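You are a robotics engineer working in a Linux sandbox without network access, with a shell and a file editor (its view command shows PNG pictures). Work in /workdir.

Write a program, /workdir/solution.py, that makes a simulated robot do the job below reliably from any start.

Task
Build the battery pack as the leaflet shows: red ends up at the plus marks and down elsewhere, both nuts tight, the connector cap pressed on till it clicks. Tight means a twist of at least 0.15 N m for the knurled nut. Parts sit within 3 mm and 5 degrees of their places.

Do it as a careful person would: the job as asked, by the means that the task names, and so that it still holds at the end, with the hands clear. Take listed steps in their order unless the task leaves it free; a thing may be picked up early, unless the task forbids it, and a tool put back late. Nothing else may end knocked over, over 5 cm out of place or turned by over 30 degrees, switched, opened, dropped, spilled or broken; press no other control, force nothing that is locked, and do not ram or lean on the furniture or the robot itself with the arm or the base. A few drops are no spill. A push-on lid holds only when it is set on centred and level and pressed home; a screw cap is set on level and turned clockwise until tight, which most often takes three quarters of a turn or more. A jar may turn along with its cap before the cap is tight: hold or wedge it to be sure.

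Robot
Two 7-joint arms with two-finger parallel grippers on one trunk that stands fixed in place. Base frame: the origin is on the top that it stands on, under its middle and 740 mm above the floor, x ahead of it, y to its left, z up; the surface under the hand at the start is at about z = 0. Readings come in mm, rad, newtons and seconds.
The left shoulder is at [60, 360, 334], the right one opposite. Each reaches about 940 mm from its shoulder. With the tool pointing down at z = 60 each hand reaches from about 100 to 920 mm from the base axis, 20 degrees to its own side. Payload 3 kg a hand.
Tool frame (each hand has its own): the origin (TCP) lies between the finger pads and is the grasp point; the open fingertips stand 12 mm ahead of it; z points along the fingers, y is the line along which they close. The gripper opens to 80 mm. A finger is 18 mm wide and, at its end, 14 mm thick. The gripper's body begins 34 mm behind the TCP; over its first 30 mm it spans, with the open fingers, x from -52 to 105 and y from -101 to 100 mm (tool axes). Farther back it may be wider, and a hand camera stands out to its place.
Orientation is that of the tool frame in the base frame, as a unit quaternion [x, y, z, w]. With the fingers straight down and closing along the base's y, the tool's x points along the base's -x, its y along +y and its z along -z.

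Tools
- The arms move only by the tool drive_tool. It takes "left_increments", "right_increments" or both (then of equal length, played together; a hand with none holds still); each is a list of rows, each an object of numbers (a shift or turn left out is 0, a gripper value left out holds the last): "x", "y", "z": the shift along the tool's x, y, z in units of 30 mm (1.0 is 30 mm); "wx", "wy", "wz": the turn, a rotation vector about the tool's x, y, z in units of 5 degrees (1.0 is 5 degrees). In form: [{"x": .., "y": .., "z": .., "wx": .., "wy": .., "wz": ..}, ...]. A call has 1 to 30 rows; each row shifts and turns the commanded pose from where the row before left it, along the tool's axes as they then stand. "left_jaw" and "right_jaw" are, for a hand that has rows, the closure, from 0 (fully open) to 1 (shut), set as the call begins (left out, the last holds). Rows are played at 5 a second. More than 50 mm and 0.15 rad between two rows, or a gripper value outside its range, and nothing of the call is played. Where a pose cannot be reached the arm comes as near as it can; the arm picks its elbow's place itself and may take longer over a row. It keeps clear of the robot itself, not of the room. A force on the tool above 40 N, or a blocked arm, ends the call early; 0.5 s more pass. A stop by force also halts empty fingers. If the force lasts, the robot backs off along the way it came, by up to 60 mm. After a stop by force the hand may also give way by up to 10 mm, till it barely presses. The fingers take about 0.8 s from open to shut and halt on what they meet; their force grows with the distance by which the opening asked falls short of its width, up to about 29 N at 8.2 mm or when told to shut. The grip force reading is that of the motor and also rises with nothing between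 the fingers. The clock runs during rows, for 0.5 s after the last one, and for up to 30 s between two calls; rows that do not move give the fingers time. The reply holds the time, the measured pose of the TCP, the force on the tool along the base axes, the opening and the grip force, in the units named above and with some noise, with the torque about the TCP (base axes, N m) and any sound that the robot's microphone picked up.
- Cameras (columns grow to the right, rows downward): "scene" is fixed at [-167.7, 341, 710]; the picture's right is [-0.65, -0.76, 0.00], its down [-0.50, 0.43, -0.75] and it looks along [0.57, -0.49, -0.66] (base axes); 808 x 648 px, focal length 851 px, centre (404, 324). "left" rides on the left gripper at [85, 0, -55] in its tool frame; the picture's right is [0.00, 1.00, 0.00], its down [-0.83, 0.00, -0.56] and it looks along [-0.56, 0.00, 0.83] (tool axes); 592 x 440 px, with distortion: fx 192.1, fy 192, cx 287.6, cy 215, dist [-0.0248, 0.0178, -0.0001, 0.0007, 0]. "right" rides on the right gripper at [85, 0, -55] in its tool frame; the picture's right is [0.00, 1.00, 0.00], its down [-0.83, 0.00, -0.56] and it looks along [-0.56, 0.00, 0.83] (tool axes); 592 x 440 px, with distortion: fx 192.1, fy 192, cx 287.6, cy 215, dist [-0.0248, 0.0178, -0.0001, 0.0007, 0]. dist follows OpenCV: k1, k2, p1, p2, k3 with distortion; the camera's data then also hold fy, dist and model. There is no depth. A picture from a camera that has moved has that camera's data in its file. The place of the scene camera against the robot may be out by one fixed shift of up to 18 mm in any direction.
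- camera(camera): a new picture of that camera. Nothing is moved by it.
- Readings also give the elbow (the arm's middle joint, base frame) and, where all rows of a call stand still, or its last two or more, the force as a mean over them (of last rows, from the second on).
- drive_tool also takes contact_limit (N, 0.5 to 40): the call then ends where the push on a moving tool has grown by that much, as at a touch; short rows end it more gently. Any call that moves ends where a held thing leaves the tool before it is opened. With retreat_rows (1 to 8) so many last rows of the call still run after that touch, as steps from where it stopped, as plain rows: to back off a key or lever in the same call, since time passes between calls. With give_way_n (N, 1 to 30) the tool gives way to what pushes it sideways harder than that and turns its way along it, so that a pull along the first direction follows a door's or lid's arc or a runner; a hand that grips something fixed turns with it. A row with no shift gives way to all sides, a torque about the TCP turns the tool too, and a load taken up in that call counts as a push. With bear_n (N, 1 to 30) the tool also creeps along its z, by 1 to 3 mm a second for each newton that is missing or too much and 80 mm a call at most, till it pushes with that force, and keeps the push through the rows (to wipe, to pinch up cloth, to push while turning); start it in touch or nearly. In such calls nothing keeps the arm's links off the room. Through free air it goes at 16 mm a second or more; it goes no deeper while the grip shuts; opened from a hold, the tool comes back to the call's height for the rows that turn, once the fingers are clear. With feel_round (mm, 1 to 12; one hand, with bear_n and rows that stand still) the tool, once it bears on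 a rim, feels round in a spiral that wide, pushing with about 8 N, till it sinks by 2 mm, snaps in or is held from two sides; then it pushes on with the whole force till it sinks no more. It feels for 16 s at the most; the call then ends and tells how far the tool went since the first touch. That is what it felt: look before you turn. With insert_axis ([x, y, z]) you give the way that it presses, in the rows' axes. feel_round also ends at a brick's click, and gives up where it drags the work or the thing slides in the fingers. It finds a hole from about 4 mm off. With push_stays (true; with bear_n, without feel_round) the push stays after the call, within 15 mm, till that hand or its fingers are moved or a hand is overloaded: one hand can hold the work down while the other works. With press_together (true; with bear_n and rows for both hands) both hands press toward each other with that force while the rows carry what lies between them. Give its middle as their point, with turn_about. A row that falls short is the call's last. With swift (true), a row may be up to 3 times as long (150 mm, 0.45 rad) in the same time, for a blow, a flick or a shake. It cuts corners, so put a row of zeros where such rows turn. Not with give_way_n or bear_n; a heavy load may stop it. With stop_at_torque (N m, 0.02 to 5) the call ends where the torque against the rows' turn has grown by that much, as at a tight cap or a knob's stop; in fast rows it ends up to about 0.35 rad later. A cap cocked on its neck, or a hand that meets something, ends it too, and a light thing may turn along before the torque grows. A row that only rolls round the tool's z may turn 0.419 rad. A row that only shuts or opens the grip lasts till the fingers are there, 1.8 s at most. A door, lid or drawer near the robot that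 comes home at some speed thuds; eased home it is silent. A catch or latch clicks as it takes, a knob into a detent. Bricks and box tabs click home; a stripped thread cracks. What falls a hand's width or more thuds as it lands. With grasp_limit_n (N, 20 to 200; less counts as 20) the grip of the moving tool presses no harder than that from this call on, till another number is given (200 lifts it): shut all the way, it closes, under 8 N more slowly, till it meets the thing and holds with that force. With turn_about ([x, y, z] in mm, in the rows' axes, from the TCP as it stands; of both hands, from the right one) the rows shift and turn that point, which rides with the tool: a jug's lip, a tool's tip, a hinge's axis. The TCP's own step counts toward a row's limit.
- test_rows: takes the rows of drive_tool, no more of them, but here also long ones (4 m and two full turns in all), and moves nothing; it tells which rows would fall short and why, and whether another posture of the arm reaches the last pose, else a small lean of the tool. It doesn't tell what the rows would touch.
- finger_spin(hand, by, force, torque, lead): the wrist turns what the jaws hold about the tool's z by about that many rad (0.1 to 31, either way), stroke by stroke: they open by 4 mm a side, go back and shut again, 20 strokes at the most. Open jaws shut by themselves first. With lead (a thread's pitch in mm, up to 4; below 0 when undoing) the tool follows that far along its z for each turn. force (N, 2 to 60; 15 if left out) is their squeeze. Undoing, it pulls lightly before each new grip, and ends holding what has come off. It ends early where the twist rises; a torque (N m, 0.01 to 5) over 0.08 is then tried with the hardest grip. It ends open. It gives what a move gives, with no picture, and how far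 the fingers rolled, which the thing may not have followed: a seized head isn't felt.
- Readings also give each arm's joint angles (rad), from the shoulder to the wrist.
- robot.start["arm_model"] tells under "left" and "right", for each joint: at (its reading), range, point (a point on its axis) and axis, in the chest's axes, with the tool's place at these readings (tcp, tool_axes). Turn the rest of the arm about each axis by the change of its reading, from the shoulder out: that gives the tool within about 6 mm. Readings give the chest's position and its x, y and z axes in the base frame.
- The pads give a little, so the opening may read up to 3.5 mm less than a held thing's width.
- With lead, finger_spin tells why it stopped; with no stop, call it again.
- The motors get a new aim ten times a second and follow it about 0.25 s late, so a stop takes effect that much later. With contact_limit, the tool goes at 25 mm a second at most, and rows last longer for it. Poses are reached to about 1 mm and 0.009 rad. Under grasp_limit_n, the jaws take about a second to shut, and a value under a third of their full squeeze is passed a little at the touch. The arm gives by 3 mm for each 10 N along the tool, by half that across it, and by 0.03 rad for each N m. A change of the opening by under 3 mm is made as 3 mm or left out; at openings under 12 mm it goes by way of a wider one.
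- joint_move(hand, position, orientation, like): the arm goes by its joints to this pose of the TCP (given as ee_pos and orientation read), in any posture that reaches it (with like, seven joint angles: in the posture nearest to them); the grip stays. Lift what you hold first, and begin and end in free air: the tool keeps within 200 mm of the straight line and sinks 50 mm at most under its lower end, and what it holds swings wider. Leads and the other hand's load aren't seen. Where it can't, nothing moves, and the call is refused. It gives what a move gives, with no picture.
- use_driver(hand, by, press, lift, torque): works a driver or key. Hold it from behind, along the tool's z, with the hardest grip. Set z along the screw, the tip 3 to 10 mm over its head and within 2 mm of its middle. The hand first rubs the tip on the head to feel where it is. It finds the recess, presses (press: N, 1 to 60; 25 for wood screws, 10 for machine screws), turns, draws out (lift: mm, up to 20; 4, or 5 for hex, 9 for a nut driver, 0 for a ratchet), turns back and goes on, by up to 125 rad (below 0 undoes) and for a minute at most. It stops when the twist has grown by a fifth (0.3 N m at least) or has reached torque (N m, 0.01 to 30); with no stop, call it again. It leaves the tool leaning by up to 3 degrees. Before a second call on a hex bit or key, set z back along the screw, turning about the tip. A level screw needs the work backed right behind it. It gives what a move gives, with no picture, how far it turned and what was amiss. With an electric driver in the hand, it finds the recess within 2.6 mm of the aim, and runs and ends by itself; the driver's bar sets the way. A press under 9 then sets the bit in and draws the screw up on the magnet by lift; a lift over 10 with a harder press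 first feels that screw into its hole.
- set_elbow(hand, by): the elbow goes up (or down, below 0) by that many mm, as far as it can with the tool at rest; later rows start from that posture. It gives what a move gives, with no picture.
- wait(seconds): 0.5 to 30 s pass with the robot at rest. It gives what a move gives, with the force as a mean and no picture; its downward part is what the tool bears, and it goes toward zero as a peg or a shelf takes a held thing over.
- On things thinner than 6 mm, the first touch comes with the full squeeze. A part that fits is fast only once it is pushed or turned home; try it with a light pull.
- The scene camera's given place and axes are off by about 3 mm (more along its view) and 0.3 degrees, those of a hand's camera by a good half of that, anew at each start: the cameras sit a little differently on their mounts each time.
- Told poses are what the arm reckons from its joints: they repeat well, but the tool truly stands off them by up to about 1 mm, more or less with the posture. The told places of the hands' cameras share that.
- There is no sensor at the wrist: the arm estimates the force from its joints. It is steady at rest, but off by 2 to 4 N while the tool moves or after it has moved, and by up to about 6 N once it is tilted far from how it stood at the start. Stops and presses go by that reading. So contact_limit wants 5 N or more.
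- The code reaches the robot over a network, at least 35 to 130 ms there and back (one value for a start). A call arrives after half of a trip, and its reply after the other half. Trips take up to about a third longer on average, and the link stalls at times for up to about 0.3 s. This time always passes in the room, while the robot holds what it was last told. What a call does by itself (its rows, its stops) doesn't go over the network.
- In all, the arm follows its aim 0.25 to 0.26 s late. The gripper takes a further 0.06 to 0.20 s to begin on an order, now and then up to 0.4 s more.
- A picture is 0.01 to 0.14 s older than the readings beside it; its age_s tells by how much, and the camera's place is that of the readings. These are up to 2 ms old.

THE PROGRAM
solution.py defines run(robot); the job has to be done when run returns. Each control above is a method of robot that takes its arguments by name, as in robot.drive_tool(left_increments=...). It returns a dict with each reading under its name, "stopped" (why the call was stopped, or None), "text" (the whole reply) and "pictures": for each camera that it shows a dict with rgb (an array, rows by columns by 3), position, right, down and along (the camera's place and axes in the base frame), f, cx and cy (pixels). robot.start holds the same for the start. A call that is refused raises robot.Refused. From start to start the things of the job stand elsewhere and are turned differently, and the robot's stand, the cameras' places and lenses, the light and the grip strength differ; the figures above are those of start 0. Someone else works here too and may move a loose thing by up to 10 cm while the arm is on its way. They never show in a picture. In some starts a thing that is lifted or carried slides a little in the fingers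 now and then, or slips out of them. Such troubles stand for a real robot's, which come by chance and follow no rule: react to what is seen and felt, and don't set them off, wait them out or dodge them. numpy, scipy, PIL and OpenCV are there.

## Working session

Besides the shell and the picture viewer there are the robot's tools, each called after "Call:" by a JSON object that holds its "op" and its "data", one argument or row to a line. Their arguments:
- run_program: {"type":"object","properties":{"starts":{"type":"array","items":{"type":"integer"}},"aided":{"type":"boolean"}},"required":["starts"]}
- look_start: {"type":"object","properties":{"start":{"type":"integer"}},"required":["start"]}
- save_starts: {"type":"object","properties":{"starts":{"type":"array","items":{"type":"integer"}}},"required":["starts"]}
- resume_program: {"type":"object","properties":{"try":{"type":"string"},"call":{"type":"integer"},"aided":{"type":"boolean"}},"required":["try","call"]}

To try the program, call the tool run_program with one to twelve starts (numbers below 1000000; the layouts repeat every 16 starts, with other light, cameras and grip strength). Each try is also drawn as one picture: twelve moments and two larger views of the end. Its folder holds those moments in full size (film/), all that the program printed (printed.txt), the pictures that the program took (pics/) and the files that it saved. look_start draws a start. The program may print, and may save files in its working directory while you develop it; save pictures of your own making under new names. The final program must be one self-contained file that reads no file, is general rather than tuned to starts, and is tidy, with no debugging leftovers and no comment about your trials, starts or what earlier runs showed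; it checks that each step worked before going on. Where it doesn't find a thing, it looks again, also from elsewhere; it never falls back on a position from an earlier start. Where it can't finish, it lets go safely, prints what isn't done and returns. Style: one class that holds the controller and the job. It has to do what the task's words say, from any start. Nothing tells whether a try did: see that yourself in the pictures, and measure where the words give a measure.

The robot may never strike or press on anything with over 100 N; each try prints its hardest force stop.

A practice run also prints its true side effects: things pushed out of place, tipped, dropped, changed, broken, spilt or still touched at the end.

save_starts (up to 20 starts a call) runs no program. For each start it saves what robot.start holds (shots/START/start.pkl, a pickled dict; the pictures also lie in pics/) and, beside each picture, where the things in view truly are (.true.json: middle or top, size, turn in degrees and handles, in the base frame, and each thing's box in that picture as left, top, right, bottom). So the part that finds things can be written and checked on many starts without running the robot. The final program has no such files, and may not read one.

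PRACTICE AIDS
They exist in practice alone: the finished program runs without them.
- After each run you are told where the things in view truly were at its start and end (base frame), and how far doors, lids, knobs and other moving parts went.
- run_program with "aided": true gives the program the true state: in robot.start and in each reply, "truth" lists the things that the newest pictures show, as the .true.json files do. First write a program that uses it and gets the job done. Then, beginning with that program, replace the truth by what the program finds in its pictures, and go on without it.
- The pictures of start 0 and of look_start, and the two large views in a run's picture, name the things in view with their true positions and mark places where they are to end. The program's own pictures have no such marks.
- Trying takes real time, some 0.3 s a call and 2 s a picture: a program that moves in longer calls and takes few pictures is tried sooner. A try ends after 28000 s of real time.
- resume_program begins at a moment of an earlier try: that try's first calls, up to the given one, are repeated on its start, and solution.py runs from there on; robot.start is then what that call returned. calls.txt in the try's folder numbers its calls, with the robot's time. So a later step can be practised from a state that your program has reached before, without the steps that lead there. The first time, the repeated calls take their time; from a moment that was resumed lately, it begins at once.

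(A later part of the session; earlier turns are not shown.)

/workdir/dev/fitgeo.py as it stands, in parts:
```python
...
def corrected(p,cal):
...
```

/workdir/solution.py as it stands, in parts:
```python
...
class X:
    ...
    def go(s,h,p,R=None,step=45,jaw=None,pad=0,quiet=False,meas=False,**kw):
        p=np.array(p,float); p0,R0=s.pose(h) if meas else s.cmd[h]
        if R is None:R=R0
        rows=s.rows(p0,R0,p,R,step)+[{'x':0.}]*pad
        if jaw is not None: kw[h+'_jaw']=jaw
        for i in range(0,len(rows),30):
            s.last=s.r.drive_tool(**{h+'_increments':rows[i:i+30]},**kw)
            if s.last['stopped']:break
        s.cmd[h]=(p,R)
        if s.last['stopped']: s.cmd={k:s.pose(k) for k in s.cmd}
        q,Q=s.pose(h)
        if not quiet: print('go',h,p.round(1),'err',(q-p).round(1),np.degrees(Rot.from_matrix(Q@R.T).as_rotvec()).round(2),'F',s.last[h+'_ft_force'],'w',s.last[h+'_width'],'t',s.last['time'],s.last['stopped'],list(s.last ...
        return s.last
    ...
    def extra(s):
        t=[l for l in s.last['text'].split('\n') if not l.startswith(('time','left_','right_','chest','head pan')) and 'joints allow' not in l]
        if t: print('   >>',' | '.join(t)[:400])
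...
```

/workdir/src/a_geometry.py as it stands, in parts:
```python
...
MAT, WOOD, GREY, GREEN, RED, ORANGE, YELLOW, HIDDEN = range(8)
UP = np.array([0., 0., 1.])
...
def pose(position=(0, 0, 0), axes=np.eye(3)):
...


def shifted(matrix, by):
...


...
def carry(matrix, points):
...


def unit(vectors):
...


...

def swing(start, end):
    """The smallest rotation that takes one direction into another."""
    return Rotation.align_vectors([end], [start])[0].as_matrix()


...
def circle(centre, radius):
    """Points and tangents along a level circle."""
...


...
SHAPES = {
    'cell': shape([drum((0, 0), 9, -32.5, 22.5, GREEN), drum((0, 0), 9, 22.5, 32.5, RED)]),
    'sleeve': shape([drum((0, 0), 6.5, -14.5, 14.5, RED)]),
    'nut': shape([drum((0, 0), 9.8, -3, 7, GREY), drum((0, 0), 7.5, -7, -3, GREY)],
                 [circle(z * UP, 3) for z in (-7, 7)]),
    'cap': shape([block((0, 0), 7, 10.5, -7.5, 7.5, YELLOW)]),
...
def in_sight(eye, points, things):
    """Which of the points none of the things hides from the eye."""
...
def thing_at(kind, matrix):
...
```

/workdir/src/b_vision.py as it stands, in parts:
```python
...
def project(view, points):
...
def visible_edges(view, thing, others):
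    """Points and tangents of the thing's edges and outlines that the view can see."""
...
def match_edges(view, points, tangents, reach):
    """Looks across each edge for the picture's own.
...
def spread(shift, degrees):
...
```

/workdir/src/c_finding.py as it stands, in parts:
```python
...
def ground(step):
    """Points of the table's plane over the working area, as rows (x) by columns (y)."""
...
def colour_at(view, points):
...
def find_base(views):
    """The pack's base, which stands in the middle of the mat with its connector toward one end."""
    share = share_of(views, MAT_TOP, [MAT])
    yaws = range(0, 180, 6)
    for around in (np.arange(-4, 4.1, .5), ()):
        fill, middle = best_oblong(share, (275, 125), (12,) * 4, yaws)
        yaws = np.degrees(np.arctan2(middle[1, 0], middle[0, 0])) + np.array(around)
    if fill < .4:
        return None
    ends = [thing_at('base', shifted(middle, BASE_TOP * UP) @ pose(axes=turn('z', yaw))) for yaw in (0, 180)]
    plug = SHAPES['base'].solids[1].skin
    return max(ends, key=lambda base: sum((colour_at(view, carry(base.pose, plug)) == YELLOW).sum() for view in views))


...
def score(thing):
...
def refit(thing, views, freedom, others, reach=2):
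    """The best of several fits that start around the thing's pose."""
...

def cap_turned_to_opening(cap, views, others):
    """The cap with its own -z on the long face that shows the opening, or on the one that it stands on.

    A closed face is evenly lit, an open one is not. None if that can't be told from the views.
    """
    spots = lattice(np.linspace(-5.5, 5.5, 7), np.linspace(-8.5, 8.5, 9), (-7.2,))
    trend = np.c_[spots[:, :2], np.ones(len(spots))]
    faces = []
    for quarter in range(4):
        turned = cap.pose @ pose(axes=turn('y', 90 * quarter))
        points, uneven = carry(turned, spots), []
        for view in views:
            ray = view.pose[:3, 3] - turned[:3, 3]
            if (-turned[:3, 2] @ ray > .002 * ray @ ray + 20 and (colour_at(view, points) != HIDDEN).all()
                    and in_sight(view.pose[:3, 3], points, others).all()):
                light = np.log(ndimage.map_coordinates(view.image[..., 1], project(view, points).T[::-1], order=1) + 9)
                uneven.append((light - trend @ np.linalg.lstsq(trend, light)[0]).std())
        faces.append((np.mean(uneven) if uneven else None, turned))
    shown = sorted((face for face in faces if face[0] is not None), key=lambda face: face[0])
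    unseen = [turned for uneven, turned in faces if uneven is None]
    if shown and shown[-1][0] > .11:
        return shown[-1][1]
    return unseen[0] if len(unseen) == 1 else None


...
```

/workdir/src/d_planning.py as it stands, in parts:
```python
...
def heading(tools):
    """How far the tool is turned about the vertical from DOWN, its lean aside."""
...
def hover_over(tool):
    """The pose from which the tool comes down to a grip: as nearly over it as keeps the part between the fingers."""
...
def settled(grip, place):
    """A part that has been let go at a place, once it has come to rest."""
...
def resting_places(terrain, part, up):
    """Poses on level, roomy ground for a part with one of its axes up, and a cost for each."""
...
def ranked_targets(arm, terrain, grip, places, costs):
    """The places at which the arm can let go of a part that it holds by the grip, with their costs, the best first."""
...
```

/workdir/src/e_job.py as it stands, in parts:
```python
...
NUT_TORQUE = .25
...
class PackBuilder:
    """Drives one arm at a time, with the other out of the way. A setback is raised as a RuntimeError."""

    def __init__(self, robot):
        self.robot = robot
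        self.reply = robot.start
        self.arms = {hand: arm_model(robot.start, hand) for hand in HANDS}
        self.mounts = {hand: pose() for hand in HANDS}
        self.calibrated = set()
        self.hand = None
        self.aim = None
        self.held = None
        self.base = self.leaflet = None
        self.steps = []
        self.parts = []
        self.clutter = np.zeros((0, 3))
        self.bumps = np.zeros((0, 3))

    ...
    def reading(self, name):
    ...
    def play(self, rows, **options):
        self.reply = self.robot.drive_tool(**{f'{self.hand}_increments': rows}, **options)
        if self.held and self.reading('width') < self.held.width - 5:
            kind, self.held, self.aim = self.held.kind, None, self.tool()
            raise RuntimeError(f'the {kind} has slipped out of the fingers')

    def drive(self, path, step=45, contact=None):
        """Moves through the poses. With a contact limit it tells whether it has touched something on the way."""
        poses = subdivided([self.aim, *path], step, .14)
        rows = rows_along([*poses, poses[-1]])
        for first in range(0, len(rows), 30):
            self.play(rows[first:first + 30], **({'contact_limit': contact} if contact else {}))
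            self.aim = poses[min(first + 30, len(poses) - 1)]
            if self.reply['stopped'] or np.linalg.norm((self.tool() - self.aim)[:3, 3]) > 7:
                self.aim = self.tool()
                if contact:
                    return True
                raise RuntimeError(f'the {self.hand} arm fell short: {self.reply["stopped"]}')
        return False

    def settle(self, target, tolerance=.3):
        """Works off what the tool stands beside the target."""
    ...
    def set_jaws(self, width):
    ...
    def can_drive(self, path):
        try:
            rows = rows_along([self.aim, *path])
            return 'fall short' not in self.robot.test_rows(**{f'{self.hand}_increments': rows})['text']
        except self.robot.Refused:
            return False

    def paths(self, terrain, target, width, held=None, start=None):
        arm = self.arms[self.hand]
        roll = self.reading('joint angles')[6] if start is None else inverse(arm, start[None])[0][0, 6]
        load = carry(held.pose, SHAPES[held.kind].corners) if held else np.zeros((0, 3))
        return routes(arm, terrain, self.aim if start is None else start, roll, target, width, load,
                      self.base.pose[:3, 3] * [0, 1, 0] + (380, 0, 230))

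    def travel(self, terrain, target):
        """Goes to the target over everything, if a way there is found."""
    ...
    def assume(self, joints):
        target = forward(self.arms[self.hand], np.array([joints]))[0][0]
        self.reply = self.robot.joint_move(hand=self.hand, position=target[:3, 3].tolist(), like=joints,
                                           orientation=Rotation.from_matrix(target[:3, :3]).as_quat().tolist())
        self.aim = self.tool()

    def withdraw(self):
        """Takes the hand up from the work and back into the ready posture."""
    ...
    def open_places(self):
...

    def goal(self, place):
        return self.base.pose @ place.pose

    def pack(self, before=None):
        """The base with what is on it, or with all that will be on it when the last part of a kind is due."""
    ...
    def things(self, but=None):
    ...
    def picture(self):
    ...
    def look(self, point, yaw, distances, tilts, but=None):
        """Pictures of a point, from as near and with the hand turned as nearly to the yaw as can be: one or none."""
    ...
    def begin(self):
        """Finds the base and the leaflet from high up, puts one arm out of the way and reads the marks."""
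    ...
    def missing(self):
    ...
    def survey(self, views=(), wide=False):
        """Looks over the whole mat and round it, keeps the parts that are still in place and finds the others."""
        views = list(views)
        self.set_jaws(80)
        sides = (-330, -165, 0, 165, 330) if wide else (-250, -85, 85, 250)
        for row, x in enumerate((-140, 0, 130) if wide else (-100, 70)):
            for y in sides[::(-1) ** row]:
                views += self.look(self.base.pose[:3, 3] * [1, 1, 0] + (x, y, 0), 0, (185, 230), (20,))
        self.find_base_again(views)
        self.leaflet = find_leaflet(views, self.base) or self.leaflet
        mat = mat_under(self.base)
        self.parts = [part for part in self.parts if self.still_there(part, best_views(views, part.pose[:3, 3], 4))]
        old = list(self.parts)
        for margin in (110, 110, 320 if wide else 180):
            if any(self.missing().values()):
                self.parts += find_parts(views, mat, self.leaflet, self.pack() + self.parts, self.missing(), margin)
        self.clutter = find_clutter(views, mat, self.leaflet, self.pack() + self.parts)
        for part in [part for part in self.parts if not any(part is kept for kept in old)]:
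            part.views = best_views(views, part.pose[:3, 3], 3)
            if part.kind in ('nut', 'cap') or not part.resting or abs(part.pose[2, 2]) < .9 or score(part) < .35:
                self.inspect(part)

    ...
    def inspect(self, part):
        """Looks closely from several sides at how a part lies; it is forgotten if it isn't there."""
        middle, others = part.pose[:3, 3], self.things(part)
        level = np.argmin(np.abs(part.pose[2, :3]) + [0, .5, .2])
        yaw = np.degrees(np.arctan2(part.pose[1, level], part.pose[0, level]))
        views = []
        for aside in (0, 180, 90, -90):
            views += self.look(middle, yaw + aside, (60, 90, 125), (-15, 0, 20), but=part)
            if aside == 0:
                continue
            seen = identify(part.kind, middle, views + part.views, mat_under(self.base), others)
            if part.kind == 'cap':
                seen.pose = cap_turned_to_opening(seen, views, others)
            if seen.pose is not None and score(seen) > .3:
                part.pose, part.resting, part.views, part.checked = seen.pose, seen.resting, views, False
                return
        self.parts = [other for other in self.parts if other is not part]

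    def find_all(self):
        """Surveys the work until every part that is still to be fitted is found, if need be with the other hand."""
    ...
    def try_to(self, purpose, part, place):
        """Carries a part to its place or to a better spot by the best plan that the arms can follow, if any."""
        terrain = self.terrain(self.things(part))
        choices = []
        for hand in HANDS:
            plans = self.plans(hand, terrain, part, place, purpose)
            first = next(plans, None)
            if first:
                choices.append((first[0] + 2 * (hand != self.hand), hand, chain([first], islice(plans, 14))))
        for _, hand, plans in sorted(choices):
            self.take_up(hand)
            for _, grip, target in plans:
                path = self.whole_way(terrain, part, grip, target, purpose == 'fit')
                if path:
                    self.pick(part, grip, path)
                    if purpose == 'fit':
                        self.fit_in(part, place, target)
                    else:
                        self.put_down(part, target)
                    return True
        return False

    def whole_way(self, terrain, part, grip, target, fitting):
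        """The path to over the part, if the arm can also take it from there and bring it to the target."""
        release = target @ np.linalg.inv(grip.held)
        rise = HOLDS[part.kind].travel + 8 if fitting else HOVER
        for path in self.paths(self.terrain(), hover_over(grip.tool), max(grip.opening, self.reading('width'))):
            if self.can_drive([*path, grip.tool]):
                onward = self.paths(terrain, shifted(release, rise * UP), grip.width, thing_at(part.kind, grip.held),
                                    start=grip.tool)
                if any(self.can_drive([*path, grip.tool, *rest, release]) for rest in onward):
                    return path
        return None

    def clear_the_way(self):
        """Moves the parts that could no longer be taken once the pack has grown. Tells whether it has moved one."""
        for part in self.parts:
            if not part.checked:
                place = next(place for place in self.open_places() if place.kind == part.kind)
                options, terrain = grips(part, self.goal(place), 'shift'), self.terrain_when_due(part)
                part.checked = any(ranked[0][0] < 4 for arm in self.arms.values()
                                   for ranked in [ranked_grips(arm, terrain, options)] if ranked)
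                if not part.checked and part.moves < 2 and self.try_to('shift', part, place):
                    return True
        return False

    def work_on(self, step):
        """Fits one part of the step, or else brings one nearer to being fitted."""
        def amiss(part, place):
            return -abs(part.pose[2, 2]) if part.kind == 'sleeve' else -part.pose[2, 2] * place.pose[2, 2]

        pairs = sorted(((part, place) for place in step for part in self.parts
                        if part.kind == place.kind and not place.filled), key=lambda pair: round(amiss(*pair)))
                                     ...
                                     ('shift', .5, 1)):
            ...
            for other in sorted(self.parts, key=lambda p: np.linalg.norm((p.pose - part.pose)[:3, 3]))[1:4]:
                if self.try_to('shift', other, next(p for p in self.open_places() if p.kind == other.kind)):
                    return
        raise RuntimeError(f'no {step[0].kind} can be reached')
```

```bash
cd /workdir; python - <<'E'
p='src/e_job.py';s=open(p).read()
s=s.replace('''        self.held = None
        self.base =''','''        self.held = None
        self.snaps = 0
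        self.base =''')
s=s.replace('''        self.reply = self.robot.drive_tool(**{f'{self.hand}_increments': rows}, **options)
''','''        self.reply = self.robot.drive_tool(**{f'{self.hand}_increments': rows}, **options)
        self.snaps += 'snap' in self.reply['text']
''')
s=s.replace("load = carry(held.pose, SHAPES[held.kind].corners)","load = carry(held.held, SHAPES[held.kind].corners)")
s=s.replace('''                    self.pick(part, grip, path)
                    if purpose == 'fit':
                        self.fit_in(part, place, target)
                    else:
                        self.put_down(part, target)
                    return True''','''                    if self.pick(part, grip, path):
                        self.fit_in(place, target) if purpose == 'fit' else self.put_down(target)
                    return True''')
s=s.replace('''                onward = self.paths(terrain, shifted(release, rise * UP), grip.width, thing_at(part.kind, grip.held),
                                    start=grip.tool)
''','''                onward = self.paths(terrain, shifted(release, rise * UP), grip.width, grip, start=grip.tool)
''')
s=s.replace('''                if self.try_to('shift', other, next(p for p in self.open_places() if p.kind == other.kind)):
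                    return
''','''                if other.moves < 1 and self.try_to('shift', other, self.place_for(other)):
                    return
''')
s=s.replace('''                place = next(place for place in self.open_places() if place.kind == part.kind)
''','''                place = self.place_for(part)
''')
s=s.replace('''    def goal(self, place):''','''    def place_for(self, part):
        return next(place for place in self.open_places() if place.kind == part.kind)

    def goal(self, place):''')
s=s.replace('''        self.parts = [other for other in self.parts if other is not part]

    def find_all''','''        self.forget(part)

    def forget(self, part):
        self.parts = [other for other in self.parts if other is not part]

    def find_all''')
s=s.replace("def __init__(self, robot):\n        self.robot = robot","def __init__(self, robot):\n        self.robot = robot",1)
s+='''
    # ------------------------------------------------------------ handling

    def pick(self, part, grip, path):
        """Takes a part after a last look. Tells whether it has; if it lies otherwise than planned for, it hasn't."""
        self.drive(path[:-1])
        self.set_jaws(grip.opening)
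        views = [self.picture()]
        for other in self.parts:
            if vanished(views[0], other, self.things(other)):
                raise RuntimeError(f'a {other.kind} is no longer where it was')
        self.drive(path[-1:], step=30)
        views.append(self.picture())
        seen = (refit(part, views, RESTING, self.things(part)) if part.resting
                else refit(part, views + part.views, TUMBLED, self.things(part)))
        if score(seen) < .25:
            raise RuntimeError(f'the {part.kind} is no longer where it was')
        tool = seen.pose @ np.linalg.inv(part.pose) @ grip.tool
        part.pose = seen.pose
        if apart(tool, grip.tool) > 5:
            return False
        self.drive([hover_over(tool)])
        self.settle(hover_over(tool), .4)
        self.drive([shifted(self.aim, (tool - hover_over(tool))[:3, 3])], step=5, contact=8)
        if self.tool()[2, 3] > tool[2, 3] + 3:
            raise RuntimeError(f'the fingers have met something on the way down to the {part.kind}')
        self.set_jaws(0)
        self.forget(part)
        if not grip.width - 4 < self.reading('width') < grip.opening - 3:
            self.set_jaws(grip.opening)
            raise RuntimeError(f'the fingers have missed the {part.kind}')
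        self.held = grip
        grip.held = shifted(np.eye(4), (np.linalg.inv(self.tool()) @ tool)[:3, 3] * [0, 0, 1]) @ grip.held
        grip.width, grip.moves = min(grip.width, self.reading('width') + 1), part.moves + 1
        self.drive([shifted(self.aim, 20 * UP)], step=10)
        return True

    def bring(self, target, height):
        """Carries the held part to a height over a target and looks at how it now sits in the fingers."""
        if not self.travel(self.terrain(), shifted(target @ np.linalg.inv(self.held.held), height * UP)):
            raise RuntimeError(f'no way is found for the {self.held.kind}')
        return self.look_at_load()

    def look_at_load(self):
        """A view of the held part, by which its pose in the tool is corrected."""
        view, tool = self.picture(), self.tool()
        load = thing_at(self.held.kind, tool @ self.held.held)
        across = unit(np.cross(tool[:3, 1], UP))
        axes = np.c_[across, tool[:3, 1], np.cross(across, tool[:3, 1])]
        firm = fit(load, [view], spread((2, .2, .3), (.3, 3, 1.5)), axes=axes)
        slid = [fit(thing_at(load.kind, shifted(load.pose, -drop * UP)), [view], spread((4, .5, 4), (3, 12, 12)),
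                    axes=axes, fine=(6, 5, 4, 3, 2, 2, 1.5)) for drop in (0, 3, 6)]
        best = max(slid, key=score)
        self.held.held = np.linalg.inv(tool) @ (best if score(best) > 1.15 * score(firm) + .05 else firm).pose
        return view

    def let_go(self):
        """Opens the fingers a little and lifts them off."""
        width, self.held = self.reading('width'), None
        self.set_jaws(width + RELEASE + 1)
        self.drive([hover_over(self.aim)], step=12)

    def put_down(self, target):
        """Sets the held part down and looks at how it has come to rest."""
        grip = self.held
        self.bring(target, HOVER)
        release = target @ np.linalg.inv(grip.held)
        self.drive([shifted(release, 8 * UP)], step=15)
        self.settle(shifted(release, 8 * UP), .6)
        self.drive([shifted(self.aim, -13 * UP)], step=2, contact=5)
        self.let_go()
        expected = settled(grip, target)
        views = [self.picture()]
        part = refit(expected, views, RESTING, self.things())
        part.views, part.moves = views, grip.moves
        self.parts.append(part)
        if score(part) < .4 or apart(part.pose, expected.pose) > 8:
            self.inspect(part)

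    def fit_in(self, place, target):
        """Lowers the held part into its place, makes it fast and checks that it is there."""
        hold, seat = HOLDS[place.kind], np.linalg.inv(self.base.pose) @ target
        snaps = self.snaps
        view = self.bring(target, hold.travel + 8)
        for attempt in range(3):
            load = thing_at(place.kind, self.tool() @ self.held.held)
            base = fit(self.base, [view], spread((1, 1, .01), (.02, .02, .5)), [*self.pack()[1:], load])
            release = base.pose @ seat @ np.linalg.inv(self.held.held)
            self.drive([shifted(release, (hold.travel + 4) * UP)])
            self.settle(shifted(release, (hold.travel + 4) * UP))
            if self.lower(release, hold):
                break
            self.drive([shifted(self.aim, (release[2, 3] + hold.travel + 8 - self.aim[2, 3]) * UP)], step=10)
            view = self.look_at_load()
        else:
            raise RuntimeError(f'the {place.kind} does not go into its place')
        if place.kind == 'cap':
            self.press_home(snaps)
        if place.kind == 'nut':
            self.tighten(release[2, 3] - hold.drop)
        else:
            self.let_go()
        self.confirm(place)

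    def lower(self, release, hold):
        """Lowers the held part, feeling for the way in where it meets a rim. Tells whether it has gone in."""
        for feel in (True, True, False):
            beyond = 0 if self.held.kind == 'cell' else 4
            depth = self.tool()[2, 3] - release[2, 3] + beyond
            self.drive([shifted(self.aim, -depth * UP)], step=4, contact=6)
            if self.tool()[2, 3] - release[2, 3] < min(3, hold.travel / 2):
                return True
            if feel:
                self.play([{'x': 0.}], bear_n=6, feel_round=3, insert_axis=(-self.tool()[2, :3]).tolist())
                self.aim = self.tool()
        return False

    def press_home(self, snaps):
        """Pushes the cap down, harder and harder, until it has clicked."""
        start = self.aim
        for _ in range(14):
            if self.reading('ft_force')[2] > (12 if self.snaps > snaps else 28):
                break
            self.drive([shifted(self.aim, -1.5 * UP)], contact=20)
        self.drive([start])
        if self.snaps == snaps:
            raise RuntimeError('the cap has not clicked')

    def tighten(self, seated):
        """Spins the nut down until it is tight, with the tool at the height at which it is seated."""
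        self.held = None
        for _ in range(5):
            self.reply = self.robot.finger_spin(hand=self.hand, by=31, lead=.8, torque=NUT_TORQUE)
            if self.reply['stopped']:
                break
        self.aim = self.tool()
        tight = 'torque asked' in str(self.reply['stopped']) and self.aim[2, 3] < seated + 3
        self.drive([hover_over(self.aim)], step=12)
        if not tight:
            raise RuntimeError('the nut has not become tight')

    def confirm(self, place):
        """Counts a place as filled if the part is seen in it."""
        expected, views = thing_at(place.kind, self.goal(place)), [self.picture()]
        for yaw in (0, 90, -90, None):
            seen = fit(expected, views, spread((1, 1, 1), (1, 1, 1)), self.pack())
            if score(seen) > .25:
                place.filled = True
                return
            if yaw is not None:
                views += self.look(expected.pose[:3, 3], yaw, (70, 100), (0, -15))
        raise RuntimeError(f'the {place.kind} is not in its place')

    def set_aside(self):
        """Lifts what the hand still holds and puts it down on free ground."""
        self.drive([shifted(self.aim, max(0, 175 - self.aim[2, 3]) * UP)], step=15)
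        grip, terrain = self.held, self.terrain()
        grip.tool = self.tool()
        places = resting_places(terrain, thing_at(grip.kind, grip.tool @ grip.held), grip.up)
        for _, target in ranked_targets(self.arms[self.hand], terrain, grip, *places)[:60:6]:
            release = target @ np.linalg.inv(grip.held)
            if any(self.can_drive([*path, release])
                   for path in self.paths(terrain, shifted(release, HOVER * UP), grip.width, grip)):
                return self.put_down(target)
        raise RuntimeError(f'there is no room to put the {grip.kind} down')

    # ------------------------------------------------------------ the whole job

    def recover(self):
        """Frees the hand after a setback and takes stock again."""
        self.aim = self.tool()
        if self.held:
            self.set_aside()
        self.withdraw()
        self.survey(self.begin() if not self.steps else ())

    def build(self):
        setbacks, upset = 0, False
        for _ in range(90):
            try:
                if upset:
                    self.recover()
                elif not self.steps:
                    self.survey(self.begin())
                upset = False
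                step = next((step for step in self.steps if not all(place.filled for place in step)), None)
                if not step:
                    break
                self.find_all()
                if not self.clear_the_way():
                    self.work_on(step)
            except (RuntimeError, self.robot.Refused) as setback:
                print('Setback:', setback)
                setbacks, upset = setbacks + 1, True
                if setbacks > 10:
                    break
        self.aim = self.tool()
        self.withdraw()
        left = [place.kind for place in self.open_places()]
        print('Not fitted: ' + ', '.join(left) if left else 'The pack is built.')


def run(robot):
    PackBuilder(robot).build()
'''
open(p,'w').write(s)
p='src/a_geometry.py';s=open(p).read()
s=s.replace('''def swing(start, end):''','''def apart(first, second):
    """How far two poses differ, with a degree counted as 0.7 mm."""
    turned = Rotation.from_matrix(first[:3, :3].T @ second[:3, :3]).magnitude()
    return max(np.linalg.norm((first - second)[:3, 3]), 40 * turned)


def swing(start, end):''')
open(p,'w').write(s)
p='src/c_finding.py';s=open(p).read()
s=s.replace('''def cap_turned_to_opening(''','''def vanished(view, part, others):
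    """Whether the view shows bare floor, from nearby, where a part should be."""
    points = carry(part.pose, np.vstack([solid.skin for solid in SHAPES[part.kind].solids]))
    found = colour_at(view, points)[in_sight(view.pose[:3, 3], points, [part, *others])]
    return np.linalg.norm((view.pose - part.pose)[:3, 3]) < 330 and (found <= WOOD).sum() > .85 * len(found) + 2


def cap_turned_to_opening(''')
open(p,'w').write(s)
E
cat > dev/wrap.py <<'E'


# ================================================================ DEV WRAPPER
import sys, os, pickle, time, traceback, functools
np.set_printoptions(precision=1, suppress=True, linewidth=220)
RESUME = None
class _Spy:
    def __init__(s, r): s._r = r; s.n = 0; s.t = 0; s.truth = []; s.quiet = 0
    def __getattr__(s, k):
        a = getattr(s._r, k)
        if k not in ('drive_tool', 'camera', 'test_rows', 'joint_move', 'finger_spin', 'wait', 'set_elbow'): return a
        def f(**kw):
            s.n += 1
            try: r = a(**kw)
            except Exception as e:
                print('      !! refused', k, str(e)[:200]); raise
            s.t = r.get('time', s.t)
            if r.get('truth'): s.truth = r['truth']
            t = [l for l in r['text'].split('\n') if l and not l.startswith(('time', 'left_', 'right_', 'chest', 'head pan')) and 'joints allow' not in l]
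            if k == 'test_rows':
                if 'fall short' in r['text']: print('      test:', ' | '.join(t)[:170])
            elif k != 'camera' and (t or 'contact_limit' in kw or 'bear_n' in kw):
                h = _B.hand; t = ' | '.join(t).split('; the commanded')[0].replace('the force on the tool changed by as much as was asked', 'touch')
                print('      %s%s' % (k[:6], '*' if 'bear_n' in kw else ''), np.array(r[h + '_ee_pos']), 'F', r[h + '_ft_force'], 'w', r[h + '_width'], t[:260])
            return r
        return f
def _tw(M): return np.r_[M[:3, 3], np.degrees(Rotation.from_matrix(M[:3, :3]).as_rotvec())]
def _d(A, B): return np.r_[(A - B)[:3, 3], np.degrees(Rotation.from_matrix(A[:3, :3] @ B[:3, :3].T).as_rotvec())]
def _hd(M): return '%s %d/%d' % (M[:3, 3], np.degrees(heading(M)), np.degrees(np.arcsin(np.clip(M[2, 0], -1, 1))))
def _err(t):
    c = [np.array(x['centre']) for x in _S.truth if x['name'].endswith(t.kind)]
    return ' true-est %s' % min((x - t.pose[:3, 3] for x in c), key=np.linalg.norm) if c else ''
def _desc(a):
    if isinstance(a, np.ndarray) and a.shape == (4, 4): return str(a[:3, 3])
    if hasattr(a, 'opening'): return 'grip(%s w%.0f o%d c%.1f)' % (_hd(a.tool), a.width, a.opening, a.cost)
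    if hasattr(a, 'kind'): return '%s%s' % (a.kind, a.pose[:3, 3]) + ('' if hasattr(a, 'filled') else ' up%s' % a.pose[2, :3])
    return str(a) if isinstance(a, (str, int, float)) else ''
_shots = []
def _overlay(v, t, label, others=(), size=240, pad=40):
    uv = project(v, carry(t.pose, SHAPES[t.kind].corners)); c = (uv.max(0) + uv.min(0)) / 2; s = size / ((uv.max(0) - uv.min(0)).max() + pad)
    M = np.array([[s, 0, size / 2 - s * c[0]], [0, s, size / 2 - s * c[1]]]); im = cv2.warpAffine(np.clip(v.image[:, :, ::-1], 0, 255).astype(np.uint8), M, (size, size), flags=cv2.INTER_CUBIC); im = (255 * (im / 255.) ** (1 / 1.3)).astype(np.uint8)
    P, D = visible_edges(v, t, others)
    if len(P):
        o, pl, _ = match_edges(v, P, D, 1.5)
        for u, k in zip(project(v, P), pl * np.exp(-(o / .9) ** 2)): cv2.circle(im, tuple(np.round((M @ np.r_[u, 1]) * 16).astype(int).tolist()), 16, (0, 255, 0) if k > .4 else (255, 0, 255), -1, cv2.LINE_AA, 4)
    cv2.putText(im, label, (3, 14), 0, .45, (255, 255, 255), 1, cv2.LINE_AA); os.makedirs('ov', exist_ok=True); cv2.imwrite('ov/%04d_%s.jpg' % (_S.n, label.split()[1]), im)
def _watch(name):
    f = globals()[name]
    def g(thing, views, freedom, others=(), *a, **k):
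        r = f(thing, views, freedom, others, *a, **k); who = sys._getframe(1).f_code.co_name
        if who in ('pick', 'look_at_load', 'put_down', 'fit_in', 'confirm', 'find_base_again'):
            print('    %s.%s %s e%.2f c%.2f s%.2f d%s%s' % (who, name, r.kind, r.edges, r.colour, score(r), _d(r.pose, thing.pose), _err(r)))
            if who != 'find_base_again' and (who != 'look_at_load' or freedom[2] < 1): _overlay(views[min(1, len(views) - 1)], r, '%d %s %.2f' % (_S.n, who, score(r)), others)
        return r
    globals()[name] = g
def _trace(name):
    f = getattr(PackBuilder, name)
    def g(s, *a, **k):
        if name == 'clear_the_way': _save(s)
        else: print('[%d %.0fs cpu%.0f %s] %s' % (_S.n, _S.t, time.process_time(), s.hand, name), *map(_desc, a))
        r = f(s, *a, **k)
        if name in ('survey', 'inspect'):
            for p in (s.parts if name == 'survey' else a[:1]): print('     ', _desc(p), 'rest' if p.resting else 'TUMBLED', 's%.2f' % score(p) if hasattr(p, 'edges') else '')
            if name == 'survey': print('      base', _tw(s.base.pose), 'missing', {k: v for k, v in s.missing().items() if v}, 'clutter', len(s.clutter))
        return r
    setattr(PackBuilder, name, g)
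def _save(s):
    os.makedirs('st', exist_ok=True); d = {k: v for k, v in s.__dict__.items() if k not in ('robot', 'reply')}
    d['parts'] = [SimpleNamespace(**{**p.__dict__, 'views': [] if p.resting else p.views}) for p in s.parts]
    pickle.dump(d, open('st/%04d.pkl' % _S.n, 'wb'))
_pic = PackBuilder.picture
def _picture(s):
    v = _pic(s); os.makedirs('vw', exist_ok=True)
    pickle.dump(dict(hand=v.hand, pose=v.pose, dist=v.dist, focal=v.focal, centre=v.centre, tool=s.tool(), width=s.reading('width'), held=s.held, colours=cv2.imencode('.png', v.colours)[1], image=cv2.imencode('.jpg', np.clip(v.image, 0, 255).astype(np.uint8), [1, 97])[1], truth=_S.truth), open('vw/%04d.pkl' % _S.n, 'wb'))
    return v
PackBuilder.picture = _picture
def run(robot):
    global _S, _B
    out = sys.stdout; sys.stdout = open('log.txt', 'w', buffering=1)
    _S = _Spy(robot)
    for n in ('fit', 'refit'): _watch(n)
    for n in 'begin survey inspect take_up pick fit_in put_down recover set_aside confirm tighten press_home look_at_base clear_the_way withdraw'.split(): _trace(n)
    if RESUME:
        _B = PackBuilder.__new__(PackBuilder); _B.__dict__.update(pickle.load(open(RESUME, 'rb'))); _B.robot = _S; _S.n = int(RESUME[-8:-4]); _B.reply = _S.wait(seconds=.5)
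    else: _B = PackBuilder(_S)
    try: _B.build()
    except Exception: traceback.print_exc(file=sys.stdout)
    sys.stdout.flush(); L = open('log.txt').read().split('\n')
    print('t=%.0f' % _S.t, *[l[:110] for l in L if l.startswith(('Setback', 'Not fit', 'The pack', 'Traceback'))][:8], sep=' / ', file=out)
E
cat > dev/build.sh <<'E'
#!/bin/bash
# build.sh [final | RESUME-pickle]
cd /workdir; cat src/[a-e]_*.py > solution.py
if [ "$1" != final ]; then cat dev/wrap.py >> solution.py; [ -n "$1" ] && sed -i "s#^RESUME = None#RESUME = '$(realpath $1)'#" solution.py; fi
python -m py_compile solution.py && wc -l solution.py
E
chmod +x dev/build.sh; dev/build.sh; df -h /workdir | tail -1; du -sh runs
```

```text
1741 solution.py
/dev/vda        252G  2.0G   80G   3% /
561M	runs
```

Call:
{"op": "run_program", "data": {
  "starts": [1,3],
  "aided": true
}}

```text
start 1: the program ran to its end; ended at 1963 s after 1210 calls; force stops 5, the hardest at 48 N; side effects: none; picture: runs/021_start1/film.png
truly, at the start (base frame, mm): lithium cell middle [362.0, 178.0, 47.0], turned -90.0 degrees; lithium cell middle [376.0, 225.0, 33.0], turned 179.0 degrees; lithium cell middle [480.0, 83.0, 33.0], turned 41.0 degrees; lithium cell middle [424.0, 132.0, 47.0], turned 120.0 degrees; lithium cell middle [362.0, 86.0, 47.0], turned -170.0 degrees; lithium cell middle [424.0, 86.0, 47.0], turned -100.0 degrees; lithium cell middle [438.0, -2.0, 47.0], turned 46.0 degrees; lithium cell middle [397.0, 49.0, 47.0], turned 177.0 degrees; rod sleeve middle [241.0, 155.0, 29.0], turned -34.0 degrees; contact bridge middle [199.0, -16.0, 18.0], turned -33.0 degrees; rod sleeve middle [315.0, 207.0, 29.0], turned -126.0 degrees; contact bridge middle [247.0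, -322.0, 22.0], turned -164.0 degrees; cell collar middle [430.0, -268.0, 24.0], turned -90.0 degrees; pack cover middle [344.0, -272.0, 25.0], turned -90.0 degrees; knurled nut middle [284.0, 60.0, 21.0], turned -38.0 degrees; knurled nut middle [283.0, -15.0, 21.0], turned -54.0 degrees
truly, at the end (base frame, mm): lithium cell middle [351.0, -104.0, 52.0], turned -127.0 degrees; contact bridge middle [339.0, -93.0, 92.0], turned -90.0 degrees; rod sleeve middle [339.0, -130.0, 55.0], turned -132.0 degrees; contact bridge middle [340.0, -47.0, 92.0], turned 180.0 degrees; cell collar middle [340.0, -70.0, 80.0], turned -90.0 degrees; pack cover middle [339.0, -69.0, 93.0], turned -91.0 degrees; knurled nut middle [340.0, -9.0, 103.0], turned -110.0 degrees; knurled nut middle [339.0, -129.0, 103.0], turned 54.0 degrees; connector cap middle [226.0, -163.0, 22.0], turned -105.0 degrees; orange crew t-shirt middle [98.0, -650.0, 30.0], its own corners (two of the hem, then the upper outer ends) [[21.0, -629.0, 2.0], [87.0, -679.0, 5.0], [86.0, -736.0, 1.0], [43.0, -561.0, 1.0]], the middle of its top edge [197.0, -675.0, 9.0], 18% lying open; battery kit leaflet middle [613.0, -80.0, 133.0], turned -92.0 degrees; cell holder middle [340.0, -84.0, 60.0], turned -90.0 degrees; folded orange t-shirt middle [90.0, -1073.0, 31.0], turned -89.0 degrees; battery kit board middle [340.0, -70.0, 13.0], turned -90.0 degrees; folded orange t-shirt middle [98.0, -1068.0, 10.0], turned -91.0 degrees
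t=1963 / Setback: the cell has slipped out of the fingers / Setback: the cell has slipped out of the fingers / Setback: the fingers have met something on the way down to the nut / Setback: the fingers have met something on the way down to the nut / Setback: the fingers have met something on the way down to the nut / Setback: the nut has not become tight / Setback: no nut can be reached / Setback: it found no way there; nothing moved

start 3: the program ran to its end; ended at 4068 s after 2898 calls; force stops 0; side effects: none; picture: runs/021_start3/film.png
truly, at the start (base frame, mm): lithium cell middle [362.0, 178.0, 47.0], turned -90.0 degrees; lithium cell middle [242.0, 135.0, 47.0], turned -154.0 degrees; lithium cell middle [423.0, -155.0, 47.0], turned 75.0 degrees; lithium cell middle [424.0, 132.0, 47.0], turned 120.0 degrees; lithium cell middle [362.0, 86.0, 47.0], turned -170.0 degrees; lithium cell middle [424.0, 86.0, 47.0], turned -100.0 degrees; lithium cell middle [454.0, -105.0, 47.0], turned -4.0 degrees; lithium cell middle [436.0, -6.0, 47.0], turned -149.0 degrees; rod sleeve middle [232.0, 57.0, 29.0], turned -116.0 degrees; contact bridge middle [267.0, -51.0, 22.0], turned 143.0 degrees; rod sleeve middle [220.0, -198.0, 29.0], turned -142.0 degrees; contact bridge middle [218.0, -357.0, 19.0], turned 152.0 degrees; cell collar middle [430.0, -268.0, 24.0], turned -90.0 degrees; pack cover middle [344.0, -272.0, 25.0], turned -90.0 degrees; knurled nut middle [276.0, 26.0, 21.0], turned 96.0 degrees; knurled nut middle [195.0, -24.0, 7.0], turned 16.0 degrees
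truly, at the end (base frame, mm): lithium cell middle [329.0, -81.0, 52.0], turned 157.0 degrees; lithium cell middle [329.0, -35.0, 52.0], turned 91.0 degrees; lithium cell middle [329.0, -58.0, 52.0], turned 113.0 degrees; lithium cell middle [329.0, -104.0, 52.0], turned -54.0 degrees; contact bridge middle [340.0, -93.0, 92.0], turned -90.0 degrees; contact bridge middle [340.0, -47.0, 92.0], turned -180.0 degrees; cell collar middle [341.0, -70.0, 80.0], turned -90.0 degrees; pack cover middle [340.0, -70.0, 93.0], turned -90.0 degrees; knurled nut middle [340.0, -9.0, 103.0], turned 46.0 degrees; knurled nut middle [340.0, -129.0, 103.0], turned -108.0 degrees; connector cap middle [340.0, -157.0, 39.0], turned -89.0 degrees; orange crew t-shirt middle [98.0, -650.0, 30.0], its own corners (two of the hem, then the upper outer ends) [[21.0, -629.0, 2.0], [87.0, -679.0, 5.0], [86.0, -736.0, 1.0], [43.0, -561.0, 1.0]], the middle of its top edge [197.0, -675.0, 9.0], 18% lying open; cell holder middle [340.0, -84.0, 60.0], turned -90.0 degrees; battery kit leaflet middle [620.0, -79.0, 133.0], turned -89.0 degrees; folded orange t-shirt middle [90.0, -1073.0, 31.0], turned -89.0 degrees; battery kit board middle [340.0, -70.0, 13.0], turned -90.0 degrees
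t=4068 / Setback: it found no way there; nothing moved / Setback: it found no way there; nothing moved / The pack is built.
```

```bash
cd /workdir; wc -l runs/021*/log.txt; cut -c1-200 runs/021_start3/log.txt | head -130
```

```text
   673 runs/021_start1/log.txt
  1119 runs/021_start3/log.txt
  1792 total
[0 0s cpu0 None] begin
[7 9s cpu1 left] look_at_base 
[26 33s cpu2 left] survey 
    find_base_again.refit base e0.68 c0.89 s0.63 d[-0.1  0.  -0.   0.   0.  -0.1]
    find_base_again.refit base e0.69 c0.89 s0.64 d[-0.  0.  0.  0.  0.  0.]
[51 50s cpu43 left] inspect cell[423.5 131.9  46.5] up[-0.  0. -1.]
      cell[423.4 131.8  46.5] up[-0.  0. -1.] rest s0.34
[57 93s cpu45 left] inspect bridge[ 217.5 -357.4   18.2] up[0.4 0.2 0.9]
      bridge[ 217.5 -357.    19.2] up[0.4 0.2 0.9] TUMBLED s0.57
[63 105s cpu47 left] inspect cap[ 258.4 -144.3   21.5] up[-0.  0.  1.]
      cap[ 258.4 -144.3   21.5] up[-0.  0.  1.] rest s0.58
[75 134s cpu53 left] inspect nut[275.4  25.9  21. ] up[0. 0. 1.]
      nut[275.5  25.8  21. ] up[-0.  0.  1.] rest s0.52
[81 146s cpu54 left] inspect nut[194.3 -24.2   7. ] up[ 0. -0.  1.]
      nut[194.6 -24.1   7. ] up[-0.  0.  1.] rest s0.52
      cell[ 422.5 -155.1   46.5] up[0. 0. 1.] rest s0.73
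      cell[ 453.5 -105.1   46.5] up[ 0. -0.  1.] rest s0.70
      cell[241.5 134.8  46.5] up[-0.  0.  1.] rest s0.66
      cell[435.3  -6.2  46.5] up[0. 0. 1.] rest s0.65
      cell[361.7  85.8  46.5] up[ 0.  0. -1.] rest s0.41
      cell[361.4 177.6  46.5] up[-0. -0. -1.] rest s0.40
      cell[423.4  85.8  46.5] up[-0.  0. -1.] rest s0.38
      cell[423.4 131.8  46.5] up[-0.  0. -1.] rest s0.34
      bridge[266.4 -51.1  21.5] up[-0. -0.  1.] rest s0.64
      bridge[ 217.5 -357.    19.2] up[0.4 0.2 0.9] TUMBLED s0.57
      sleeve[231.4  56.7  28.5] up[-0.  0.  1.] rest s0.62
      sleeve[ 219.3 -198.4   28.5] up[-0. -0.  1.] rest s0.60
      collar[ 429.4 -267.9   24. ] up[-0.  0.  1.] rest s0.55
      cover[ 343.5 -272.4   25. ] up[0. 0. 1.] rest s0.54
      nut[275.5  25.8  21. ] up[-0.  0.  1.] rest s0.52
      nut[194.6 -24.1   7. ] up[-0.  0.  1.] rest s0.52
      base [339.6 -70.3  40.5  -0.    0.1 -90. ] missing {'cap': 1} clutter 10247
[87 160s cpu55 left] survey
    find_base_again.refit base e0.66 c0.90 s0.61 d[-0.   0.1  0.  -0.   0.  -0.1]
    find_base_again.refit base e0.67 c0.89 s0.62 d[-0.1  0.   0.  -0.   0.  -0.2]
[112 181s cpu65 left] inspect cap[ 258.4 -144.2   21.5] up[-0.  0.  1.]
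      cap[ 258.4 -144.2   21.5] up[-0.  0.  1.] rest s0.61
      cell[ 422.5 -155.1   46.5] up[0. 0. 1.] rest s0.73
      cell[ 453.5 -105.1   46.5] up[ 0. -0.  1.] rest s0.70
      cell[241.5 134.8  46.5] up[-0.  0.  1.] rest s0.66
      cell[435.3  -6.2  46.5] up[0. 0. 1.] rest s0.65
      cell[361.7  85.8  46.5] up[ 0.  0. -1.] rest s0.41
      cell[361.4 177.6  46.5] up[-0. -0. -1.] rest s0.40
      cell[423.4  85.8  46.5] up[-0.  0. -1.] rest s0.38
      cell[423.4 131.8  46.5] up[-0.  0. -1.] rest s0.34
      bridge[266.4 -51.1  21.5] up[-0. -0.  1.] rest s0.64
      bridge[ 217.5 -357.    19.2] up[0.4 0.2 0.9] TUMBLED s0.57
      sleeve[231.4  56.7  28.5] up[-0.  0.  1.] rest s0.62
      sleeve[ 219.3 -198.4   28.5] up[-0. -0.  1.] rest s0.60
      collar[ 429.4 -267.9   24. ] up[-0.  0.  1.] rest s0.55
      cover[ 343.5 -272.4   25. ] up[0. 0. 1.] rest s0.54
      nut[275.5  25.8  21. ] up[-0.  0.  1.] rest s0.52
      nut[194.6 -24.1   7. ] up[-0.  0.  1.] rest s0.52
      base [339.5 -70.3  40.5  -0.    0.1 -90.1] missing {'cap': 1} clutter 75
[124 214s cpu71 left] survey
    find_base_again.refit base e0.63 c0.86 s0.57 d[-0.   0.   0.   0.   0.   0.1]
    find_base_again.refit base e0.66 c0.86 s0.60 d[ 0.  -0.1  0.   0.   0.   0.2]
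[170 245s cpu83 left] inspect cap[ 258.5 -144.3   21.5] up[0. 0. 1.]
      cap[ 258.5 -144.3   21.5] up[0. 0. 1.] rest s0.67
      cell[ 422.5 -155.1   46.5] up[0. 0. 1.] rest s0.73
      cell[ 453.5 -105.1   46.5] up[ 0. -0.  1.] rest s0.70
      cell[241.5 134.8  46.5] up[-0.  0.  1.] rest s0.66
      cell[435.3  -6.2  46.5] up[0. 0. 1.] rest s0.65
      cell[361.7  85.8  46.5] up[ 0.  0. -1.] rest s0.41
      cell[361.4 177.6  46.5] up[-0. -0. -1.] rest s0.40
      cell[423.4  85.8  46.5] up[-0.  0. -1.] rest s0.38
      cell[423.4 131.8  46.5] up[-0.  0. -1.] rest s0.34
      bridge[266.4 -51.1  21.5] up[-0. -0.  1.] rest s0.64
      bridge[ 217.5 -357.    19.2] up[0.4 0.2 0.9] TUMBLED s0.57
      sleeve[231.4  56.7  28.5] up[-0.  0.  1.] rest s0.62
      sleeve[ 219.3 -198.4   28.5] up[-0. -0.  1.] rest s0.60
      collar[ 429.4 -267.9   24. ] up[-0.  0.  1.] rest s0.55
      cover[ 343.5 -272.4   25. ] up[0. 0. 1.] rest s0.54
      nut[275.5  25.8  21. ] up[-0.  0.  1.] rest s0.52
      nut[194.6 -24.1   7. ] up[-0.  0.  1.] rest s0.52
      base [339.6 -70.4  40.5  -0.    0.1 -89.9] missing {'cap': 1} clutter 363
[182 280s cpu89 left] take_up right
[182 280s cpu89 left] withdraw
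      !! refused joint_move it found no way there; nothing moved
Setback: it found no way there; nothing moved
[187 290s cpu89 right] recover
[187 290s cpu89 right] withdraw
[190 296s cpu89 right] survey 
    find_base_again.refit base e0.59 c0.88 s0.54 d[ 0.4 -0.4 -0.   0.   0.  -0.2]
    find_base_again.refit base e0.63 c0.88 s0.58 d[ 0.4 -0.4 -0.   0.   0.  -0.1]
[215 313s cpu98 right] inspect cap[ 259.1 -144.5   21.5] up[-0.  0.  1.]
      cap[ 259.1 -144.5   21.5] up[-0.  0.  1.] rest s0.52
      cell[ 422.5 -155.1   46.5] up[0. 0. 1.] rest s0.73
      cell[ 453.5 -105.1   46.5] up[ 0. -0.  1.] rest s0.70
      cell[241.5 134.8  46.5] up[-0.  0.  1.] rest s0.66
      cell[435.3  -6.2  46.5] up[0. 0. 1.] rest s0.65
      cell[361.7  85.8  46.5] up[ 0.  0. -1.] rest s0.41
      cell[361.4 177.6  46.5] up[-0. -0. -1.] rest s0.40
      cell[423.4  85.8  46.5] up[-0.  0. -1.] rest s0.38
      cell[423.4 131.8  46.5] up[-0.  0. -1.] rest s0.34
      bridge[266.4 -51.1  21.5] up[-0. -0.  1.] rest s0.64
      bridge[ 217.5 -357.    19.2] up[0.4 0.2 0.9] TUMBLED s0.57
      sleeve[231.4  56.7  28.5] up[-0.  0.  1.] rest s0.62
      sleeve[ 219.3 -198.4   28.5] up[-0. -0.  1.] rest s0.60
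      collar[ 429.4 -267.9   24. ] up[-0.  0.  1.] rest s0.55
      cover[ 343.5 -272.4   25. ] up[0. 0. 1.] rest s0.54
      nut[275.5  25.8  21. ] up[-0.  0.  1.] rest s0.52
      nut[194.6 -24.1   7. ] up[-0.  0.  1.] rest s0.52
      base [340.  -70.8  40.5  -0.    0.1 -90. ] missing {'cap': 1} clutter 80
[227 343s cpu103 right] survey
    find_base_again.refit base e0.60 c0.89 s0.56 d[-0.1  0.1 -0.  -0.  -0.  -0.1]
    find_base_again.refit base e0.62 c0.88 s0.57 d[-0.   0.1 -0.  -0.   0.  -0. ]
[252 361s cpu113 right] inspect cap[ 259.  -144.6   21.5] up[-0.  0.  1.]
      cap[ 259.  -144.6   21.5] up[-0.  0.  1.] rest s0.53
      cell[ 422.5 -155.1   46.5] up[0. 0. 1.] rest s0.73
      cell[ 453.5 -105.1   46.5] up[ 0. -0.  1.] rest s0.70
      cell[241.5 134.8  46.5] up[-0.  0.  1.] rest s0.66
      cell[435.3  -6.2  46.5] up[0. 0. 1.] rest s0.65
      cell[361.7  85.8  46.5] up[ 0.  0. -1.] rest s0.41
      cell[361.4 177.6  46.5] up[-0. -0. -1.] rest s0.40
      cell[423.4  85.8  46.5] up[-0.  0. -1.] rest s0.38
      cell[423.4 131.8  46.5] up[-0.  0. -1.] rest s0.34
      bridge[266.4 -51.1  21.5] up[-0. -0.  1.] rest s0.64
      bridge[ 217.5 -357.    19.2] up[0.4 0.2 0.9] TUMBLED s0.57
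      sleeve[231.4  56.7  28.5] up[-0.  0.  1.] rest s0.62
      sleeve[ 219.3 -198.4   28.5] up[-0. -0.  1.] rest s0.60
      collar[ 429.4 -267.9   24. ] up[-0.  0.  1.] rest s0.55
      cover[ 343.5 -272.4   25. ] up[0. 0. 1.] rest s0.54
      nut[275.5  25.8  21. ] up[-0.  0.  1.] rest s0.52
      nut[194.6 -24.1   7. ] up[-0.  0.  1.] rest s0.52
      base [340.  -70.6  40.5  -0.    0.1 -90.1] missing {'cap': 1} clutter 70
[264 391s cpu118 right] survey
    find_base_again.refit base e0.59 c0.85 s0.53 d[ 0.1  0.1 -0.   0.   0.   0. ]
    find_base_again.refit base e0.62 c0.86 s0.56 d[ 0.1  0.  -0.   0.   0.   0.1]
[307 420s cpu130 right] inspect cap[ 259.  -144.3   21.5] up[-0.  0.  1.]
```

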